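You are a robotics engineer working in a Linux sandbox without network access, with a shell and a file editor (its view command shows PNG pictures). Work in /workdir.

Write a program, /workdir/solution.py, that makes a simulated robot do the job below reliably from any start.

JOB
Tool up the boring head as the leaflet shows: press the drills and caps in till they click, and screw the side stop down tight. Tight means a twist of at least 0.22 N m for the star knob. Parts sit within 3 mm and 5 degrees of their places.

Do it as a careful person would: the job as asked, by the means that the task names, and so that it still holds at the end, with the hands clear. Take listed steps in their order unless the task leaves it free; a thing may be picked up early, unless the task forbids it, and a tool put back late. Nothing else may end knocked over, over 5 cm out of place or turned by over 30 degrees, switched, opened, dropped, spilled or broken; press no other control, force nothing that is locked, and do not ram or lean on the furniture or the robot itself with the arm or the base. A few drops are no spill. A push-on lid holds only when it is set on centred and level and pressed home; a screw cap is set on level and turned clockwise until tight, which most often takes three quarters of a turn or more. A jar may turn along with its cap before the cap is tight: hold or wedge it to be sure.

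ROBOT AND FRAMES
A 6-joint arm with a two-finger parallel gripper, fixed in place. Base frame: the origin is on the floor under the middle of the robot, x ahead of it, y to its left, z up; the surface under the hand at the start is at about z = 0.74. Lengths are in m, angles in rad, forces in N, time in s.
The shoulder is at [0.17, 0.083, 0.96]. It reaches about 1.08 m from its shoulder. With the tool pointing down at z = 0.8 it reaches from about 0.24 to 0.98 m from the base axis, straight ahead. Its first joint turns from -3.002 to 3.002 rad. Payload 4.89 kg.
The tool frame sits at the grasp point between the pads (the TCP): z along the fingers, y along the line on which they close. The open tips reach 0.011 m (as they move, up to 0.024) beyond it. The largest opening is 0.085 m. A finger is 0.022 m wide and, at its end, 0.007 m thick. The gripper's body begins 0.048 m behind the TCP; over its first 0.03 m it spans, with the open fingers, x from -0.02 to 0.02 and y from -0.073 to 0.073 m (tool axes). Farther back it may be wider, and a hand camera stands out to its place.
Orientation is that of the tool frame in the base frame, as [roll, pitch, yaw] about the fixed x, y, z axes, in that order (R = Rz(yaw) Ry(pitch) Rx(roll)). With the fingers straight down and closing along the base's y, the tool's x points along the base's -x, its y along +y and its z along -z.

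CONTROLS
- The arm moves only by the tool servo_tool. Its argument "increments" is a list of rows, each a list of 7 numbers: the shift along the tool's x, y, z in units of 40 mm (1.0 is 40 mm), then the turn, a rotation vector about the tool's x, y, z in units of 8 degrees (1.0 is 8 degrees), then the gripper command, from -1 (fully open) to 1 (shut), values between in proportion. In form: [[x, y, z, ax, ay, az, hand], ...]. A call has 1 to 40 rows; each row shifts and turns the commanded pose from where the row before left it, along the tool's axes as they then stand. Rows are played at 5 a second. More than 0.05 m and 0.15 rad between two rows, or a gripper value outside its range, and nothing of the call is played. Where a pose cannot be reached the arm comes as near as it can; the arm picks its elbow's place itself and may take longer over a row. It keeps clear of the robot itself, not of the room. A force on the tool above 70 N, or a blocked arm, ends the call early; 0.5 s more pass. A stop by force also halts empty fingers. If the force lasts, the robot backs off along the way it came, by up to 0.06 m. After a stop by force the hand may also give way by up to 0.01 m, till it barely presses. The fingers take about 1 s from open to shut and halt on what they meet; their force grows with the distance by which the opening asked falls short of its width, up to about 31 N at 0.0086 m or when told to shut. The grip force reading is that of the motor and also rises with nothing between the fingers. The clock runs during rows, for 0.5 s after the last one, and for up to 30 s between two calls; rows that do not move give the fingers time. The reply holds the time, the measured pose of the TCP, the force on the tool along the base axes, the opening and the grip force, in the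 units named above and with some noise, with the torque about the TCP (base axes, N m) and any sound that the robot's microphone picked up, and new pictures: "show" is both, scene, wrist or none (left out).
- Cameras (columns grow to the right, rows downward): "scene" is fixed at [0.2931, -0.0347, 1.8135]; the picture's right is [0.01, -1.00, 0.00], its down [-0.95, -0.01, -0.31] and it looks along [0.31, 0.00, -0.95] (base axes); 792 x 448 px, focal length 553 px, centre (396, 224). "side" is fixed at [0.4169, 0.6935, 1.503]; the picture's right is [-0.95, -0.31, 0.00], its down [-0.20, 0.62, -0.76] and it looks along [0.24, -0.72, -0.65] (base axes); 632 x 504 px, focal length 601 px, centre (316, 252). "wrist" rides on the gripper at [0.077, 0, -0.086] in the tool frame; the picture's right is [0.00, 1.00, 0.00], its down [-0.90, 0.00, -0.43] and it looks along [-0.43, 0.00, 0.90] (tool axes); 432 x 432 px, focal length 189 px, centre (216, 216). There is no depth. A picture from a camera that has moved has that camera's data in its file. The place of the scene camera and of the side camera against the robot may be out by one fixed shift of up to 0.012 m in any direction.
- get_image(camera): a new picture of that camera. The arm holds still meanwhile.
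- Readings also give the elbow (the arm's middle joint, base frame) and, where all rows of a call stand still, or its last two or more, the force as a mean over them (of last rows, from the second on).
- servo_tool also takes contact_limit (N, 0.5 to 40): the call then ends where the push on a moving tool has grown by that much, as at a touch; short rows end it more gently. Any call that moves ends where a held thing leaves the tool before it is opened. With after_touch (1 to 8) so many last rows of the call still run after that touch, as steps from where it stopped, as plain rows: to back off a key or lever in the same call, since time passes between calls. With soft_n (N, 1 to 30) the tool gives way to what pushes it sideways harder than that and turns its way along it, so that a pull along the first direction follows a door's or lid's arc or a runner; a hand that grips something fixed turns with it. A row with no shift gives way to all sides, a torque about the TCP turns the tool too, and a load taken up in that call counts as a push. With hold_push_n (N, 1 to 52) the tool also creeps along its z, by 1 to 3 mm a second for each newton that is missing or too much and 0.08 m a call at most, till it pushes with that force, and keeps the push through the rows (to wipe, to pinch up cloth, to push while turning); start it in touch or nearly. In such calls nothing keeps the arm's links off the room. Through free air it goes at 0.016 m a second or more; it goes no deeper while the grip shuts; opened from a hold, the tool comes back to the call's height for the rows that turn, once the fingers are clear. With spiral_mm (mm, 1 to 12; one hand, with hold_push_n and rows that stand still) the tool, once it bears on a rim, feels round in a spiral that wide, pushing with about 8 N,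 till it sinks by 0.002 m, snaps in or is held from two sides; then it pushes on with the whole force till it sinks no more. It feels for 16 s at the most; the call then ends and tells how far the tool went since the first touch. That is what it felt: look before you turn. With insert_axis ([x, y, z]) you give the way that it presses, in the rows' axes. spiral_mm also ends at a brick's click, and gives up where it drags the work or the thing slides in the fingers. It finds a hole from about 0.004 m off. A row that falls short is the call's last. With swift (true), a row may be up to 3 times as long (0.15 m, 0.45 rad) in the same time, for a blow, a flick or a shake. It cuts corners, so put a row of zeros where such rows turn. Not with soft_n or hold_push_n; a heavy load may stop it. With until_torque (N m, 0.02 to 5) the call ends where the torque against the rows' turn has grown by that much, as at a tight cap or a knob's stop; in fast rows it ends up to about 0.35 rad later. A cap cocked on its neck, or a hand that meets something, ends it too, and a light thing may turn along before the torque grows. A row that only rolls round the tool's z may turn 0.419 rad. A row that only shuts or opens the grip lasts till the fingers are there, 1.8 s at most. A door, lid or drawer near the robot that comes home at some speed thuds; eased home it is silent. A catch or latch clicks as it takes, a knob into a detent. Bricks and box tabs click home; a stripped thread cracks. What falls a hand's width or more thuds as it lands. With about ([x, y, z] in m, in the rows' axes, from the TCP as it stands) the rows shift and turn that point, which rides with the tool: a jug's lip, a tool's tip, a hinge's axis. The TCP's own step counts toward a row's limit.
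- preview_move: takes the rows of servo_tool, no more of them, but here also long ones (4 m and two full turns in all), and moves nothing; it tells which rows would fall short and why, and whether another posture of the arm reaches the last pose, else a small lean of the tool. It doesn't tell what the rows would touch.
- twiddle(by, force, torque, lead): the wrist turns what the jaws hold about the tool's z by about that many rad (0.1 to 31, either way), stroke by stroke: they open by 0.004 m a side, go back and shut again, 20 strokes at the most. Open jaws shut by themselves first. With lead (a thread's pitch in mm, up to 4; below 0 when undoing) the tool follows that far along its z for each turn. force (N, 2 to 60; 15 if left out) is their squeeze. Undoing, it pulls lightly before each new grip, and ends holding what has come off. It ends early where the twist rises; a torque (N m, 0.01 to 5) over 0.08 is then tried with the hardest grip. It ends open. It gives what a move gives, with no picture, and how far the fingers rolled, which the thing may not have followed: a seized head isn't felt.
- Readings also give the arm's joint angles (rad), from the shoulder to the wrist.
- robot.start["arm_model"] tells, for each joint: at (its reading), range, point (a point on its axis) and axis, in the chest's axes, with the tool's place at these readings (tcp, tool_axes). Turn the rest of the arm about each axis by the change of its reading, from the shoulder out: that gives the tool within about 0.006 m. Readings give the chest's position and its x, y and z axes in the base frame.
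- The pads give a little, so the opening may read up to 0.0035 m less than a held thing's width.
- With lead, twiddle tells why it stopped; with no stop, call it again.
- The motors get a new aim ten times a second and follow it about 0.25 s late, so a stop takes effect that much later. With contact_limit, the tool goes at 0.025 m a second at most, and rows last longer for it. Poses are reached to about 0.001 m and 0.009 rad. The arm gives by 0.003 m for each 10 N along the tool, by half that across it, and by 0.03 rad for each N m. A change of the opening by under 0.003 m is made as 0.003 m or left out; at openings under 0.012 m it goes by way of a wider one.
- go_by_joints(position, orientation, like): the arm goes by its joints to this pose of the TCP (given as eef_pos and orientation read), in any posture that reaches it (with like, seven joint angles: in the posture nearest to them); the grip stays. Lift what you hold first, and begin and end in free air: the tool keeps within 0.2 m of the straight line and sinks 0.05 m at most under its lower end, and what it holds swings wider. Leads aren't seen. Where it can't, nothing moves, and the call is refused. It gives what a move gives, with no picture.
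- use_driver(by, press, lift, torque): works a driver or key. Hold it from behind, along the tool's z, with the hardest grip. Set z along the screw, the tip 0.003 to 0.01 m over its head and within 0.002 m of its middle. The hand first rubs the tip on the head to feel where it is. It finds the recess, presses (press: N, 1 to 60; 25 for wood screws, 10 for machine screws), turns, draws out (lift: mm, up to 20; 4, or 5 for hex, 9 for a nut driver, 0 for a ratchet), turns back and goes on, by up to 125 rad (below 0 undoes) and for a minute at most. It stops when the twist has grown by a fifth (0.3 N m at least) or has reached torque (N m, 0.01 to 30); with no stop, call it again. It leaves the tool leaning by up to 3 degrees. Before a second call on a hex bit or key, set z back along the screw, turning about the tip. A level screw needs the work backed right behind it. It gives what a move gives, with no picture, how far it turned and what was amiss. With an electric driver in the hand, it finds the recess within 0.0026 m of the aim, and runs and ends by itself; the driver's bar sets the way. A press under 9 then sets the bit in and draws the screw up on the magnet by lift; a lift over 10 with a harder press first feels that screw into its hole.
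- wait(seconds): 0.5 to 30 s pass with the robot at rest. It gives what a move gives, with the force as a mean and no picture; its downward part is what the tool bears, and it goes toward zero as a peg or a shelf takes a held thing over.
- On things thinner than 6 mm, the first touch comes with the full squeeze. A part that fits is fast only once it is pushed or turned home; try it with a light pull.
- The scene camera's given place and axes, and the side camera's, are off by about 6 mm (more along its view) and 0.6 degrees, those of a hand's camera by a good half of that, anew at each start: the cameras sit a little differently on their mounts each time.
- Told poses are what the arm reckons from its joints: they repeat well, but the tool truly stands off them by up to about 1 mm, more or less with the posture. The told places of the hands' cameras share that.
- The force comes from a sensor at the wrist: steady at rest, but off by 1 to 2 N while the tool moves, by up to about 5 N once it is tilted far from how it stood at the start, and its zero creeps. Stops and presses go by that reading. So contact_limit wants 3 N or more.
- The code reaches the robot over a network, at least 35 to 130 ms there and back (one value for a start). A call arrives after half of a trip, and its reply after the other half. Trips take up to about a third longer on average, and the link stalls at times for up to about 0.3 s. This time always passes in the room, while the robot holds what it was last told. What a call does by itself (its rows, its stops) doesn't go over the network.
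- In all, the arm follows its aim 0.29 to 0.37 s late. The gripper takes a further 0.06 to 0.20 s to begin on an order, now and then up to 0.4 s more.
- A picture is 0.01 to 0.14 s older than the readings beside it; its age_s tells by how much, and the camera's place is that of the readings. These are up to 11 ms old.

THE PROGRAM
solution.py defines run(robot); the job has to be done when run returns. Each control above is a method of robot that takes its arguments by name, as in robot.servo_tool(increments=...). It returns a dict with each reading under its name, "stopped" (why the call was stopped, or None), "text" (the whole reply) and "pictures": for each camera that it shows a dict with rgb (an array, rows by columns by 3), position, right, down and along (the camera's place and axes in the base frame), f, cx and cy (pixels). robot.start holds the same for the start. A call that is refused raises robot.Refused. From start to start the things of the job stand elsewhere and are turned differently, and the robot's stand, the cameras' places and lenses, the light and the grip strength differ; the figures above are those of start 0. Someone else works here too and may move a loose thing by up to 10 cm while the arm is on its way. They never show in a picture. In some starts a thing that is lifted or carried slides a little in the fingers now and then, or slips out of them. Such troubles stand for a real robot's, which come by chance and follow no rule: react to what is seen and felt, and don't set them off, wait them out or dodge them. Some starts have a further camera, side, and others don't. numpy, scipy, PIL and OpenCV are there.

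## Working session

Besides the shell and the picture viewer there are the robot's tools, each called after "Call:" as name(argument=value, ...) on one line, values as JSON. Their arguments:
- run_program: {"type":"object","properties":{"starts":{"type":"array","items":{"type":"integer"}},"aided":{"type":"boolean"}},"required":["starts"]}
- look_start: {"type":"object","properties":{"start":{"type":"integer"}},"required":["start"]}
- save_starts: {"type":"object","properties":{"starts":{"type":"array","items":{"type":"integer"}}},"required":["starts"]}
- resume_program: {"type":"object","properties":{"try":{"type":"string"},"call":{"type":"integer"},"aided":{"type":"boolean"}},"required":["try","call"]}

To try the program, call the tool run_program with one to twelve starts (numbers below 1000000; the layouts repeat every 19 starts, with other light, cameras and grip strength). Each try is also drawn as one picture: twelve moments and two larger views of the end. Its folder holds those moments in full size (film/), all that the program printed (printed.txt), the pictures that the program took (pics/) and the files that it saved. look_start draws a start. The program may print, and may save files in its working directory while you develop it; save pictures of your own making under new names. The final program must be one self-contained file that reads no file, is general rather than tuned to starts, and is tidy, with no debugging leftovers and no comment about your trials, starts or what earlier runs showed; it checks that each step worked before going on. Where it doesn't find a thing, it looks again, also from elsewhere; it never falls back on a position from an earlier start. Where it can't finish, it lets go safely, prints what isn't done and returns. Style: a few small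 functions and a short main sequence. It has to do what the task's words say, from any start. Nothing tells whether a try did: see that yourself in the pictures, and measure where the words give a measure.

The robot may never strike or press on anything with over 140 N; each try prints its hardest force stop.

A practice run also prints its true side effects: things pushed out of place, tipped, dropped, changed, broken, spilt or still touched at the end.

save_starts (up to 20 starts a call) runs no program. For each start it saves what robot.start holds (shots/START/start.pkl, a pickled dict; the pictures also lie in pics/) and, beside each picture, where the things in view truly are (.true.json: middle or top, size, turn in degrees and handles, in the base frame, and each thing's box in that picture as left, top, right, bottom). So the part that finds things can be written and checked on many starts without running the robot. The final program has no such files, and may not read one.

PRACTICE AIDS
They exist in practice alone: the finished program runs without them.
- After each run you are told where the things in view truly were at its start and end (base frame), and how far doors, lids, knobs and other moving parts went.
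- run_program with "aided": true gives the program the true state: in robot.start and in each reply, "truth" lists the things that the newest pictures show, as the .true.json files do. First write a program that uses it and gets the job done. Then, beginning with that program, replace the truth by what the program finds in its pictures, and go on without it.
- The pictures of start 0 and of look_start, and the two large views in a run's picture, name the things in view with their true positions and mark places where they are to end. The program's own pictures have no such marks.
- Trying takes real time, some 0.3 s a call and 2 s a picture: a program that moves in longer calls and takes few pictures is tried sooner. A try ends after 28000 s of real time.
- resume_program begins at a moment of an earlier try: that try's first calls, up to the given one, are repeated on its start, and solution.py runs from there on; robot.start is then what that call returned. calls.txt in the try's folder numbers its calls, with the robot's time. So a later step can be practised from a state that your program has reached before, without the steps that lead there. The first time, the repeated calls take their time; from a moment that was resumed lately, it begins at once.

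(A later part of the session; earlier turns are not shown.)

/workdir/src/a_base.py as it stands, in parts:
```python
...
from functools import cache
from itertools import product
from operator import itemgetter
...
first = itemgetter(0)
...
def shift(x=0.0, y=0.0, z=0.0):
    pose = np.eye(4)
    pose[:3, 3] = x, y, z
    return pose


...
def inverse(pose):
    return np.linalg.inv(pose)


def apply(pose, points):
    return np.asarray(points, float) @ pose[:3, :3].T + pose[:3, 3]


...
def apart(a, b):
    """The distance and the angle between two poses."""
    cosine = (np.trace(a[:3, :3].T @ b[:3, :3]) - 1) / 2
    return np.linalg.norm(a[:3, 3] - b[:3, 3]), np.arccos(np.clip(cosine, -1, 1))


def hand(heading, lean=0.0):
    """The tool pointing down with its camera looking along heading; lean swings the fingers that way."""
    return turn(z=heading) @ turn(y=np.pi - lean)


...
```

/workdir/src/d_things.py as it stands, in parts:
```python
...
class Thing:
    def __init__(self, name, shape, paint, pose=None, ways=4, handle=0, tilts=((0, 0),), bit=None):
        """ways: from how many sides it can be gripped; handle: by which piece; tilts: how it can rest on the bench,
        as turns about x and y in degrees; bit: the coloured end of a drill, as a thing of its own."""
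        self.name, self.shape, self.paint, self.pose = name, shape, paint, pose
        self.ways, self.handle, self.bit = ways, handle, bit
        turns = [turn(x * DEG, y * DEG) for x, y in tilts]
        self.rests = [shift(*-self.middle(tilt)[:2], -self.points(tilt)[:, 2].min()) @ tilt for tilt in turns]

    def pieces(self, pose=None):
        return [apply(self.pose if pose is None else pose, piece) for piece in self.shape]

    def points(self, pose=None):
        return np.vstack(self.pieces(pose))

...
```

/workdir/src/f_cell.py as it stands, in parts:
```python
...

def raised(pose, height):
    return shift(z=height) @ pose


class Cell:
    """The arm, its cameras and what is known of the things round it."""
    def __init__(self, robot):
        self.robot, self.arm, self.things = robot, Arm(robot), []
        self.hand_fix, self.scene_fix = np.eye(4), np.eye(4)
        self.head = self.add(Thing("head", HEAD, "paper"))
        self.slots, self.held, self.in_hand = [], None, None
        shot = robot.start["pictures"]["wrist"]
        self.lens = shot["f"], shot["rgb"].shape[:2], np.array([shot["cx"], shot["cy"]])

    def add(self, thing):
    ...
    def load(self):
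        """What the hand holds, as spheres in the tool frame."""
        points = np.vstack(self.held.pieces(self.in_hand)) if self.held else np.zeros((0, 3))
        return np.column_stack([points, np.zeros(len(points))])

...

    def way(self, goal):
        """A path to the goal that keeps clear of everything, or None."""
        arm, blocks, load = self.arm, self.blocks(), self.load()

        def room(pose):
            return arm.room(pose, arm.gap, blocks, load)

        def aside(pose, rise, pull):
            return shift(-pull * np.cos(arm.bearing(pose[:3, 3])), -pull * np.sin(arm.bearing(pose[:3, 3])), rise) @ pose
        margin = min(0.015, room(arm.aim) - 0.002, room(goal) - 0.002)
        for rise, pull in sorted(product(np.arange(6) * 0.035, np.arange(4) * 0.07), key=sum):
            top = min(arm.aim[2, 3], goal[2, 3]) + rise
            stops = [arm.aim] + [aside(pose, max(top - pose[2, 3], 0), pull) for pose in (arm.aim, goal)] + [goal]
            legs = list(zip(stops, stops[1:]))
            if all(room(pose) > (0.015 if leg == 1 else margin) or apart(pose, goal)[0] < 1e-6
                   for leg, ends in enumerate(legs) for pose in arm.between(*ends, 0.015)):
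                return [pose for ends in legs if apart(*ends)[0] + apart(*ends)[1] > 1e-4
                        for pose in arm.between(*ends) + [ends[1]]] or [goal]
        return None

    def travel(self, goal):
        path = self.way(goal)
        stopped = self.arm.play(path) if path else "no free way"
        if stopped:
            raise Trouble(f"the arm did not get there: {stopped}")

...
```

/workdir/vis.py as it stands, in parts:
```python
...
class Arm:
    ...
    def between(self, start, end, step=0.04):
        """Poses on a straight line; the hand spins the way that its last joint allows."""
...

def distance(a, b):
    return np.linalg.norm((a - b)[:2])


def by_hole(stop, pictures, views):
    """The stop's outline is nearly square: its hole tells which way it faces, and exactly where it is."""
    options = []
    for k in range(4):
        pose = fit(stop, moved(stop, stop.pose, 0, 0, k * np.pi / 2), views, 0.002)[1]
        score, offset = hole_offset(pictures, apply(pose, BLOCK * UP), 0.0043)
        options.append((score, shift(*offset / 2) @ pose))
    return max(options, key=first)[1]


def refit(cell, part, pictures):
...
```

```bash
cd /workdir && cat /tmp/a.txt /tmp/b.txt | sed 's/ close//' | paste - - 
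```

```text
0 tbd T93 z9 0.85 t93 e[0, 2, 1] (0.46 t0)	0 mbd T90 z32 0.83 t90 e[5, 3, -23] (0.82 t90)
0 tbd T90 z10 0.78 t90 e[0, 0, -1] (0.50 t0)	10 tbd T93 z9 0.88 t93 e[2, 1, 1] (0.54 t0)
10 tbd T90 z10 0.80 t90 e[1, -1, -1] (0.45 t0)	13 mbd T90 z10 0.81 t90 e[1, 0, -1] (0.49 t0)
14 tbd T93 z9 0.85 t93 e[2, 0, 1] (0.50 t0)	14 mbd T90 z10 0.90 t90 e[1, 1, -1] (0.50 t0)
14 tbd T90 z10 0.77 t90 e[2, 0, -1] (0.56 t0)	15 tbd T0 z39 0.69 t0 e[-1, 1, 0] (0.41 t93)
15 mbd T90 z10 0.87 t90 e[0, 1, -1] (0.49 t0)	15 tbd T0 z46 0.95 t0 e[0, 1, -7] (0.92 t0)
17 tbd T93 z9 0.84 t93 e[2, 0, 1] (0.48 t0)	17 tbd T90 z10 0.82 t90 e[1, -1, -1] (0.50 t0)
2 tbd T0 z39 0.76 t0 e[-1, 0, 0] (0.30 t93)	2 mbd T0 z61 0.78 t0 e[7, 3, -22] (0.74 t0)
2 tbd T90 z10 0.85 t90 e[-1, 0, -1] (0.48 t0)	4 tbd T93 z9 0.88 t93 e[0, 2, 1] (0.46 t0)
4 mbd T90 z10 0.88 t90 e[0, 1, -1] (0.49 t0)	4 tbd T90 z10 0.83 t90 e[1, 1, -1] (0.59 t0)
5 tbd T93 z9 0.87 t93 e[1, 1, 1] (0.50 t0)	5 tbd T90 z10 0.86 t90 e[0, 0, -1] (0.53 t0)
7 mbd T90 z10 0.85 t90 e[1, 1, -1] (0.58 t0)	8 tbd T93 z9 0.79 t93 e[-1, -2, 1] (0.58 t0)
8 mbd T90 z10 0.88 t90 e[-1, -2, -1] (0.64 t0)	10 tod T93 z9 0.91 t93 e[1, -2, 1] (0.50 t0)
10 mod T90 z10 0.90 t90 e[0, -1, -1] (0.49 t0)	12 tod T93 z9 0.89 t93 e[2, -1, 1] (0.47 t0)
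12 mod T90 z10 0.86 t90 e[0, 1, -1] (0.55 t0)	12 tod T90 z10 0.80 t90 e[-1, 0, -1] (0.50 t0)
13 tod T93 z9 0.87 t93 e[2, -1, 1] (0.55 t0)	13 mod T90 z9 0.74 t90 e[1, 1, 0] (0.70 t90)
14 mod T90 z10 0.77 t90 e[2, 0, -1] (0.51 t0)	14 tod T90 z10 0.90 t90 e[1, 0, -1] (0.64 t0)
15 mod T0 z46 0.80 t0 e[0, 1, -7] (0.76 t0)	17 tod T93 z9 0.81 t93 e[1, -2, 1] (0.80 t93)
17 mod T90 z10 0.89 t90 e[0, -2, -1] (0.59 t0)	17 tod T89 z32 0.65 t90 e[1, -1, -1] (0.64 t90)
2 tod T93 z9 0.90 t93 e[1, -1, 1] (0.53 t0)	2 mod T90 z10 0.81 t90 e[-2, 0, -1] (0.48 t0)
2 tod T90 z10 0.91 t90 e[1, -2, -1] (0.48 t0)	4 tod T93 z9 0.87 t93 e[-1, 2, 1] (0.53 t0)
4 mod T0 z61 0.70 t0 e[-1, 2, 0] (0.69 t0)	4 tod T90 z10 0.83 t90 e[0, 0, -1] (0.62 t0)
5 tod T93 z9 0.83 t93 e[-1, -1, 1] (0.35 t0)	5 mod T90 z10 0.87 t90 e[0, 2, -1] (0.52 t0)
5 tod T90 z10 0.83 t90 e[1, 2, -1] (0.62 t0)	7 mod T90 z10 0.90 t90 e[2, -1, -1] (0.69 t0)
8 tod T0 z39 0.72 t0 e[0, -1, 0] (0.33 t93)	8 mod T73 z24 0.69 t90 e[-1, 3, 7] (0.66 t90)
```

```bash
cd /workdir && python - <<'E'
# ---- base
s=open('src/a_base.py').read()
s=s.replace('''def hand(heading''','''def distance(a, b):
    """The level distance between two points."""
    return np.linalg.norm((a - b)[:2])


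def raised(pose, height):
    return shift(z=height) @ pose


def upright(pose):
    return pose[2, 2] > 0.97


def hand(heading''')
s=s.replace("from itertools import product","from itertools import chain, product")
open('src/a_base.py','w').write(s)

s=open('src/d_things.py').read()
s=s.replace("self.ways, self.handle, self.bit = ways, handle, bit","self.ways, self.handle, self.bit, self.seated = ways, handle, bit, False")
open('src/d_things.py','w').write(s)

# ---- cell
s=open('src/f_cell.py').read()
s=s.replace('''def raised(pose, height):
    return shift(z=height) @ pose


''','')
s=s.replace('''        self.slots, self.held, self.in_hand = [], None, None
        shot = robot.start["pictures"]["wrist"]
        self.lens = shot["f"], shot["rgb"].shape[:2], np.array([shot["cx"], shot["cy"]])
''','''        self.slots, self.parts, self.held, self.in_hand = [], {}, None, None
''')
s=s.replace("np.vstack(self.held.pieces(self.in_hand))","self.held.points(self.in_hand)")
old=s[s.index("    def way(self"):s.index("    def travel(self")]
new='''    def routes(self, start, goal):
        """Lists of corners to try, best first. What is held goes low along the open front of the bench if it can."""
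        def level(pose, height):
            return raised(pose, height - pose[2, 3])

        def out_to(pose, lane):
            depth = apply(inverse(self.head.pose), pose[:3, 3])[0]
            return shift(*-max(depth + lane, 0) * self.head.pose[:3, 0]) @ pose

        def drawn_in(pose, pull):
            bearing = self.arm.bearing(pose[:3, 3])
            return shift(-pull * np.cos(bearing), -pull * np.sin(bearing)) @ pose
        low = min(start[2, 3], goal[2, 3])
        if self.held and distance(start[:3, 3], goal[:3, 3]) > 0.05:
            for top, lane in product(low + np.arange(4) * 0.015, (0.11, 0.14, 0.17)):
                a, b = out_to(start, lane), out_to(goal, lane)
                yield start, level(a, max(top, a[2, 3])), level(a, top), level(b, top), level(b, max(top, b[2, 3])), goal
        for rise, pull in sorted(product(np.arange(6) * 0.035, np.arange(2 if self.held else 4) * 0.07), key=sum):
            yield start, *(level(drawn_in(pose, pull), max(low + rise, pose[2, 3])) for pose in (start, goal)), goal

    def way(self, goal):
        """A path to the goal that keeps clear of everything, or None."""
        arm, blocks, load = self.arm, self.blocks(), self.load()

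        def room(pose):
            return arm.room(pose, arm.gap, blocks, load)
        margin = min(0.015, room(arm.aim) - 0.002, room(goal) - 0.002)
        for corners in self.routes(arm.aim, goal):
            legs = [ends for ends in zip(corners, corners[1:]) if sum(apart(*ends)) > 1e-4]
            if all(room(pose) > (0.015 if 0 < leg < len(legs) - 1 else margin)
                   for leg, ends in enumerate(legs) for pose in arm.between(*ends, 0.015)):
                step = 0.02 if self.held else 0.04
                return [pose for ends in legs for pose in arm.between(*ends, step) + [ends[1]]] or [goal]
        return None

'''
s=s.replace(old,new)
open('src/f_cell.py','w').write(s)
E
cat src/f_cell.py | sed -n 38,75p
```

```text
        def level(pose, height):
            return raised(pose, height - pose[2, 3])

        def out_to(pose, lane):
            depth = apply(inverse(self.head.pose), pose[:3, 3])[0]
            return shift(*-max(depth + lane, 0) * self.head.pose[:3, 0]) @ pose

        def drawn_in(pose, pull):
            bearing = self.arm.bearing(pose[:3, 3])
            return shift(-pull * np.cos(bearing), -pull * np.sin(bearing)) @ pose
        low = min(start[2, 3], goal[2, 3])
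        if self.held and distance(start[:3, 3], goal[:3, 3]) > 0.05:
            for top, lane in product(low + np.arange(4) * 0.015, (0.11, 0.14, 0.17)):
                a, b = out_to(start, lane), out_to(goal, lane)
                yield start, level(a, max(top, a[2, 3])), level(a, top), level(b, top), level(b, max(top, b[2, 3])), goal
        for rise, pull in sorted(product(np.arange(6) * 0.035, np.arange(2 if self.held else 4) * 0.07), key=sum):
            yield start, *(level(drawn_in(pose, pull), max(low + rise, pose[2, 3])) for pose in (start, goal)), goal

    def way(self, goal):
        """A path to the goal that keeps clear of everything, or None."""
        arm, blocks, load = self.arm, self.blocks(), self.load()

        def room(pose):
            return arm.room(pose, arm.gap, blocks, load)
        margin = min(0.015, room(arm.aim) - 0.002, room(goal) - 0.002)
        for corners in self.routes(arm.aim, goal):
            legs = [ends for ends in zip(corners, corners[1:]) if sum(apart(*ends)) > 1e-4]
            if all(room(pose) > (0.015 if 0 < leg < len(legs) - 1 else margin)
                   for leg, ends in enumerate(legs) for pose in arm.between(*ends, 0.015)):
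                step = 0.02 if self.held else 0.04
                return [pose for ends in legs for pose in arm.between(*ends, step) + [ends[1]]] or [goal]
        return None

    def travel(self, goal):
        path = self.way(goal)
        stopped = self.arm.play(path) if path else "no free way"
        if stopped:
            raise Trouble(f"the arm did not get there: {stopped}")
```

```bash
cd /workdir && ls && ls src && cat build.sh && wc -l src/*
```

```text
build.sh
cal.pkl
data.py
dbg.py
dev.py
drops.pkl
drops.py
exp_drop.py
geo.py
lib0.py
mont.py
pics
runs
shots
slides.py
solution.py
src
start0
t_card.py
t_col.py
t_collect.py
t_drop.py
t_drop2.py
t_find.py
t_head.py
t_head2.py
t_plan.py
t_rack.py
t_scene.py
t_solution_collect_backup.py
t_st.py
t_stop.py
t_v.py
v
vis.py
a_base.py
b_arm.py
c_pic.py
d_things.py
e_head.py
f_cell.py
g_survey.py
h_plan.py
i_do.py
#!/bin/bash
# build.sh [extra files]: concatenates the parts
cd /workdir
cat src/[a-z]_*.py > vis.py
cat src/[a-z]_*.py "$@" > solution.py
python -c "import ast;ast.parse(open('solution.py').read())"
   87 src/a_base.py
  148 src/b_arm.py
  107 src/c_pic.py
  168 src/d_things.py
   74 src/e_head.py
  111 src/f_cell.py
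   98 src/g_survey.py
   97 src/h_plan.py
  222 src/i_do.py
 1112 total
```

```bash
cd /workdir && cat src/a_base.py src/b_*.py src/c_pic.py
```

```text
"""Tools up the boring head as its leaflet shows: six drills, two caps, the side stop and its knob.

Poses are 4 x 4 matrices in the base frame. Lengths are in m, angles in rad, forces in N.
"""
from collections import namedtuple
from functools import cache
from itertools import chain, product
from operator import itemgetter

import cv2
import numpy as np
from scipy import ndimage
from scipy.optimize import least_squares, linear_sum_assignment, minimize
from scipy.spatial.transform import Rotation

TABLE = 0.74
UP = np.array([0.0, 0.0, 1.0])
DEG = np.pi / 180
first = itemgetter(0)


class Trouble(Exception):
    """A step did not work."""


# ---------------------------------------------------------------- poses

def shift(x=0.0, y=0.0, z=0.0):
    pose = np.eye(4)
    pose[:3, 3] = x, y, z
    return pose


def turn(x=0.0, y=0.0, z=0.0):
    pose = np.eye(4)
    pose[:3, :3] = cv2.Rodrigues(np.array([x, y, z], float))[0]
    return pose


def flat(x, y, yaw, z=TABLE):
    return shift(x, y, z) @ turn(z=yaw)


def inverse(pose):
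    return np.linalg.inv(pose)


def apply(pose, points):
    return np.asarray(points, float) @ pose[:3, :3].T + pose[:3, 3]


def yaw_of(pose):
    return np.arctan2(pose[1, 0], pose[0, 0])


def wrap(angle):
    return (angle + np.pi) % (2 * np.pi) - np.pi


def apart(a, b):
    """The distance and the angle between two poses."""
    cosine = (np.trace(a[:3, :3].T @ b[:3, :3]) - 1) / 2
    return np.linalg.norm(a[:3, 3] - b[:3, 3]), np.arccos(np.clip(cosine, -1, 1))


def distance(a, b):
    """The level distance between two points."""
    return np.linalg.norm((a - b)[:2])


def raised(pose, height):
    return shift(z=height) @ pose


def upright(pose):
    return pose[2, 2] > 0.97


def hand(heading, lean=0.0):
    """The tool pointing down with its camera looking along heading; lean swings the fingers that way."""
    return turn(z=heading) @ turn(y=np.pi - lean)


def grid(*ranges):
    """The points of a box that is given as (from, to, count) for each axis."""
    return np.array(list(product(*(np.linspace(*r) for r in ranges))))


# ---------------------------------------------------------------- the arm and the room it needs

OPEN = 0.085
CAMERA = shift(0.077, 0, -0.086) @ turn(y=-25.4 * DEG) @ turn(z=np.pi / 2)


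def tip_reach(gap):
    """How far the fingertips reach beyond the TCP."""
    return np.sqrt(0.0572 ** 2 - (gap / 2 - 0.005) ** 2) - 0.033


@cache
def hand_spheres(gap):
    """Spheres (x, y, z, radius) in the tool frame that fill the hand."""
    tip, inner = tip_reach(gap), gap / 2
    knuckle = np.array([0, inner + 0.025, tip - 0.052])
    heel = np.array([0, 0.056 + gap * 0.13, -0.066 - gap * 0.27])
    finger = [(grid((-0.011, 0.011, 5), (inner, inner + 0.007, 2), (tip - 0.038, tip, 8)), 0.0),
              (grid((-0.007, 0.007, 4), (inner + 0.013, inner + 0.013, 1), (tip - 0.04, tip - 0.006, 8)), 0.0),
              (grid((-0.007, 0.007, 3), (inner + 0.009, inner + 0.009, 1), (tip - 0.055, tip - 0.045, 2)), 0.007),
              (np.linspace(knuckle, heel, 6) + [0.007, 0, 0], 0.0075),
              (np.linspace(knuckle, heel, 6) - [0.007, 0, 0], 0.0075),
              (grid((-0.012, 0.012, 3), (inner * 0.7 + 0.012, inner * 0.7 + 0.012, 1), (-0.06, -0.045, 2)), 0.008)]
    body = [(grid((-0.009, 0.009, 2), (-0.03, 0.03, 5), (-0.1, -0.064, 3)), 0.014),
            (grid((0, 0, 1), (0, 0, 1), (-0.26, -0.125, 6)), 0.043),
            (grid((-0.04, -0.04, 1), (-0.007, 0.007, 2), (-0.112, -0.096, 2)), 0.018),
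            (np.linspace([0.045, 0, -0.118], [0.082, 0, -0.1], 3), 0.02)]
    pieces = finger + [(points * [1, -1, 1], radius) for points, radius in finger] + body
    return np.vstack([np.column_stack([points, np.full(len(points), radius)]) for points, radius in pieces])


def clearance(spheres, blocks):
    """The least distance from spheres to upright blocks: rows of x, y, yaw, half sizes, rounding, top."""
    x, y, yaw, half_x, half_y, rounding, top = np.float32(blocks).T[:, :, None]
    spheres = np.float32(spheres)
    dx, dy = spheres[:, 0] - x, spheres[:, 1] - y
    u = np.abs(dx * np.cos(yaw) + dy * np.sin(yaw)) - half_x
    v = np.abs(dy * np.cos(yaw) - dx * np.sin(yaw)) - half_y
    side = np.sqrt(np.maximum(u, 0) ** 2 + np.maximum(v, 0) ** 2) + np.minimum(np.maximum(u, v), 0) - rounding
    over = spheres[:, 2] - top
    distance = np.sqrt(np.maximum(side, 0) ** 2 + np.maximum(over, 0) ** 2) + np.minimum(np.maximum(side, over), 0)
    return (distance - spheres[:, 3]).min()


def measured(reply):
    pose = shift(*reply["eef_pos"])
    pose[:3, :3] = Rotation.from_euler("xyz", reply["orientation"]).as_matrix()
    return pose


class Arm:
    """Plays poses as rows, and knows which poses can be reached."""

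    def __init__(self, robot):
        self.robot, self.reply = robot, robot.start
        self.aim, self.gap, self.sounds = measured(robot.start), OPEN, []
        model = robot.start["arm_model"]
        points, axis = np.array(model["point"]), np.array(model["axis"][1])
        spans = [b - a - (b - a) @ axis * axis for a, b in zip(points[2:4], points[3:5])]
        self.upper, self.fore = np.linalg.norm(spans, axis=1)
        self.offset = (points[5] - points[0]) @ axis
        self.shoulder = points[0] + robot.start["chest position"]
        self.wrist, self.length = 0.1, 0.242

    @property
    def pose(self):
        return measured(self.reply)

    def bearing(self, point):
        return np.arctan2(point[1] - self.shoulder[1], point[0] - self.shoulder[0])

    def links(self, pose):
        """Spheres that fill the wrist and forearm at this pose; None if it is out of reach."""
        centre = pose[:3, 3] - self.length * pose[:3, 2]
        radius = np.linalg.norm((centre - self.shoulder)[:2])
        if radius < 0.28:
            return None
        pan = self.bearing(centre) - np.arcsin(self.offset / radius)
        normal = np.array([-np.sin(pan), np.cos(pan), 0])
        back = np.cross(normal, pose[:3, 2])
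        if np.linalg.norm(back) < 0.5:
            return None
        back /= np.linalg.norm(back)
        joint = centre + self.wrist * back
        span = joint - self.offset * normal - self.shoulder
        far = np.linalg.norm(span)
        roll = np.arctan2(back @ pose[:3, 1], back @ pose[:3, 0])
        if not 0.26 < far < self.upper + self.fore - 0.008 or abs(roll) > 2.95:
            return None
        along = (self.upper ** 2 - self.fore ** 2 + far ** 2) / (2 * far)
        elbow = self.shoulder + (along * span + np.sqrt(self.upper ** 2 - along ** 2) * np.cross(span, normal)) / far
        spine = np.vstack([centre - 0.02 * pose[:3, 2], np.linspace(joint, joint - 0.14 * normal, 4),
                           centre + 0.05 * back, np.linspace(self.shoulder + span, elbow, 6)])
        return np.column_stack([spine, np.full(len(spine), 0.065)])

    def room(self, pose, gap, blocks, load=()):
        """The clearance of hand, load and arm at this pose; negative if it can't be taken."""
        links = self.links(pose)
        if links is None:
            return -1.0
        spheres = np.vstack([hand_spheres(round(gap, 3)), np.reshape(load, (-1, 4))])
        spheres[:, :3] = apply(pose, spheres[:, :3])
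        return clearance(np.vstack([spheres, links]), blocks)

    def between(self, start, end, step=0.04):
        """Poses on a straight line; the hand spins the way that its last joint allows."""
        def split(pose):
            axis = np.cross(-UP, pose[:3, 2])
            tilt = axis * np.arccos(np.clip(-pose[2, 2], -1, 1)) / max(np.linalg.norm(axis), 1e-9)
            centre = pose[:3, 3] - self.length * pose[:3, 2]
            pan = self.bearing(centre) - np.arcsin(min(1, self.offset / np.linalg.norm((centre - self.shoulder)[:2])))
            return np.r_[pose[:3, 3], tilt, pan + wrap(yaw_of(turn(*-tilt) @ pose @ inverse(hand(0))) - pan)]
        a, b = split(start), split(end)
        if apart(start, end)[1] < 0.3:
            b[6] = a[6] + wrap(b[6] - a[6])
        count = int(np.ceil(max(np.linalg.norm(b[:3] - a[:3]) / step, np.linalg.norm(b[3:] - a[3:]) / 0.11, 1)))
        return [shift(*v[:3]) @ turn(*v[3:6]) @ hand(v[6]) for v in np.linspace(a, b, count + 1)[1:]]

    def note(self, reply):
        self.reply = reply
        if reply.get("heard"):
            self.sounds.append(reply["heard"])
        return reply["stopped"] or ("out of reach" if "out of reach" in reply["text"] else None)

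    def play(self, poses, **options):
        """Runs through the poses. Returns why it was stopped, or None."""
        for index in range(0, len(poses), 40):
            rows = []
            for pose in poses[index:index + 40]:
                step, self.aim = inverse(self.aim) @ pose, pose
                spin = Rotation.from_matrix(step[:3, :3]).as_rotvec()
                rows.append(np.r_[step[:3, 3] / 0.04, spin / (8 * DEG), 1 - 2 * self.gap / OPEN].tolist())
            stopped = self.note(self.robot.servo_tool(increments=rows, **options))
            if stopped:
                self.aim = self.pose
                return stopped
        return None

    def line(self, end, step=0.04, **options):
        return self.play(self.between(self.aim, end, step), **options)

    def grip(self, gap):
        """Sets the opening and returns what it reads."""
        self.gap = min(gap, OPEN)
        self.play([self.aim])
        return self.reply["finger_gap"]



# ---------------------------------------------------------------- cameras and pictures

CROSS = cv2.getStructuringElement(cv2.MORPH_CROSS, (3, 3))


class Camera:
    def __init__(self, pose, f, shape, centre):
        self.pose, self.f, self.shape, self.centre = pose, f, shape, centre

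    def project(self, points):
        seen = (np.asarray(points) - self.pose[:3, 3]) @ self.pose[:3, :3]
        return self.centre + self.f * seen[..., :2] / np.maximum(seen[..., 2:], 0.01)

    def ground(self, pixels, height):
        """Where the rays through these pixels meet a level plane."""
        pixels = (np.asarray(pixels, float) - self.centre) / self.f
        rays = np.concatenate([pixels, np.ones_like(pixels[..., :1])], -1) @ self.pose[:3, :3].T
        return self.pose[:3, 3] + rays * (height - self.pose[2, 3]) / np.minimum(rays[..., 2:], -0.01)

    def scale(self, points):
        """Pixels to the metre at these points."""
        return self.f / np.maximum((np.asarray(points) - self.pose[:3, 3]) @ self.pose[:3, 2], 0.01)

    def sample(self, channel, points, outside=0.0):
        pixels = np.moveaxis(self.project(points)[..., ::-1], -1, 0)
        return ndimage.map_coordinates(channel.astype(np.float32), pixels, order=1, cval=outside)

    def cover(self, pieces):
        """The mask of convex pieces, each given by its corner points."""
        mask = np.zeros(self.shape, np.uint8)
        for points in pieces:
            pixels = np.clip(self.project(points), -3000, 3000)
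            cv2.fillConvexPoly(mask, cv2.convexHull(np.round(pixels * 16).astype(np.int32)), 1, shift=4)
        return mask

    def window(self, points, margin, size=160):
        """A camera that shows just these points and a margin, and the map from its pixels to this one's."""
        pixels, rim = self.project(points), margin * self.scale(np.mean(points, 0))
        low, high = pixels.min(0) - rim, pixels.max(0) + rim
        zoom = size / np.sqrt(np.prod(high - low))
        shape = tuple(np.ceil((high - low) * zoom).astype(int)[::-1])
        return (Camera(self.pose, self.f * zoom, shape, (self.centre - low) * zoom),
                np.array([[1 / zoom, 0, low[0]], [0, 1 / zoom, low[1]]]))


def smooth(channel, weight):
    """The weighted mean of a channel round each pixel."""
    return cv2.GaussianBlur(channel * weight, (0, 0), 14) / (cv2.GaussianBlur(weight, (0, 0), 14) + 0.01)


class Picture(Camera):
    """Its channels blue, red and light are logs relative to the bench top."""

    def __init__(self, shot, fix=np.eye(4), hand_pieces=()):
        self.told = shift(*shot["position"])
        self.told[:3, :3] = Rotation.from_matrix(np.array([shot["right"], shot["down"], shot["along"]]).T).as_matrix()
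        rgb = cv2.GaussianBlur(np.asarray(shot["rgb"], np.float32), (0, 0), 0.7)
        super().__init__(self.told @ fix, shot["f"], rgb.shape[:2], np.array([shot["cx"], shot["cy"]]) - 0.5)
        self.fingers = self.cover(hand_pieces)
        r, g, b = np.moveaxis(np.log(rgb + 6), -1, 0)
        blue, red, light = b - (r + g) / 2, r - g, (r + g + b) / 3
        lit = light > np.percentile(light, 85) - 0.6
        counts, edges = np.histogram(blue[lit], 200, (-0.7, 0.3))
        counts = ndimage.gaussian_filter1d(counts.astype(float), 3)
        peaks = (counts >= ndimage.maximum_filter1d(counts, 7)) & (counts > 0.3 * counts.max())
        bench = lit & (np.abs(blue - edges[np.argmax(peaks)]) < 0.03)
        self.blue, self.red, self.light = (c - np.median(c[bench]) for c in (blue, red, light))
        for _ in range(2):
            bench = ((np.abs(self.blue) < 0.035) & (np.abs(self.red) < 0.05) & (self.light > -1.2)).astype(np.float32)
            self.blue -= smooth(self.blue, bench)
        self.shade = self.light - smooth(self.light, bench)

    def evidence(self, paint):
        """For each pixel, from -1 to 1, whether it shows this paint."""
        yellow = -self.blue - self.red / 2
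        tests = {
            "red": lambda: [(self.red - 0.5) / 0.25, (0.25 - yellow) / 0.15],
            "orange": lambda: [(self.red - 0.22) / 0.12, (yellow - 0.13) / 0.1],
            "brown": lambda: [(self.red - 0.1) / 0.06, (0.7 - self.red) / 0.1, (-0.25 - self.shade) / 0.15],
            "black": lambda: [(-0.25 - self.shade) / 0.1, (0.15 - self.red) / 0.1,
                              np.maximum((self.blue - 0.08) / 0.04, (-0.7 - self.shade) / 0.2)],
            "white": lambda: [(self.blue - 0.035) / 0.03, (0.25 - self.blue) / 0.05, (self.shade + 0.45) / 0.15],
            "paper": lambda: [np.maximum((self.blue - 0.035) / 0.03, (-0.8 - self.light) / 0.3)],
            "steel": lambda: [np.maximum((self.blue - 0.045) / 0.03, (-0.8 - self.shade) / 0.2),
                              (0.05 - self.red) / 0.04],
            "drill": lambda: [cv2.dilate(np.maximum(self.evidence("steel"), self.evidence("orange")), CROSS)]}
        return np.min(tests[paint](), 0).clip(-1, 1).astype(np.float32)

    def blobs(self, mask, height, least, most):
        """The places, at that height, of the patches of a mask whose area in square mm lies between two bounds."""
        _, _, stats, centres = cv2.connectedComponentsWithStats(mask.astype(np.uint8))
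        places = self.ground(centres[1:], height)
        areas = stats[1:, 4] * (1000 / self.scale(places)) ** 2
        return places[(areas > least) & (areas < most)]


def hand_pieces(tool, gap):
    """Convex pieces that hold what the hand's camera sees of the hand."""
    tip, inner = tip_reach(gap), gap / 2
    pad = grid((-0.012, 0.012, 2), (inner - 0.001, inner + 0.015, 2), (tip - 0.045, tip + 0.002, 2))
    links = np.vstack([grid((-0.02, 0.02, 2), (inner - 0.001, inner + 0.036, 2), (tip - 0.05, tip - 0.05, 1)),
                       grid((-0.014, 0.014, 2), (inner - 0.001, inner + 0.03, 2), (tip - 0.04, tip - 0.04, 1)),
                       grid((-0.022, 0.022, 2), (0, 0.08, 2), (-0.085, -0.085, 1))])
    palm = grid((-0.022, 0.022, 2), (-0.045, 0.045, 2), (-0.085, -0.046, 2))
    return [apply(tool, points) for points in (pad, links, pad * [1, -1, 1], links * [1, -1, 1], palm)]
```

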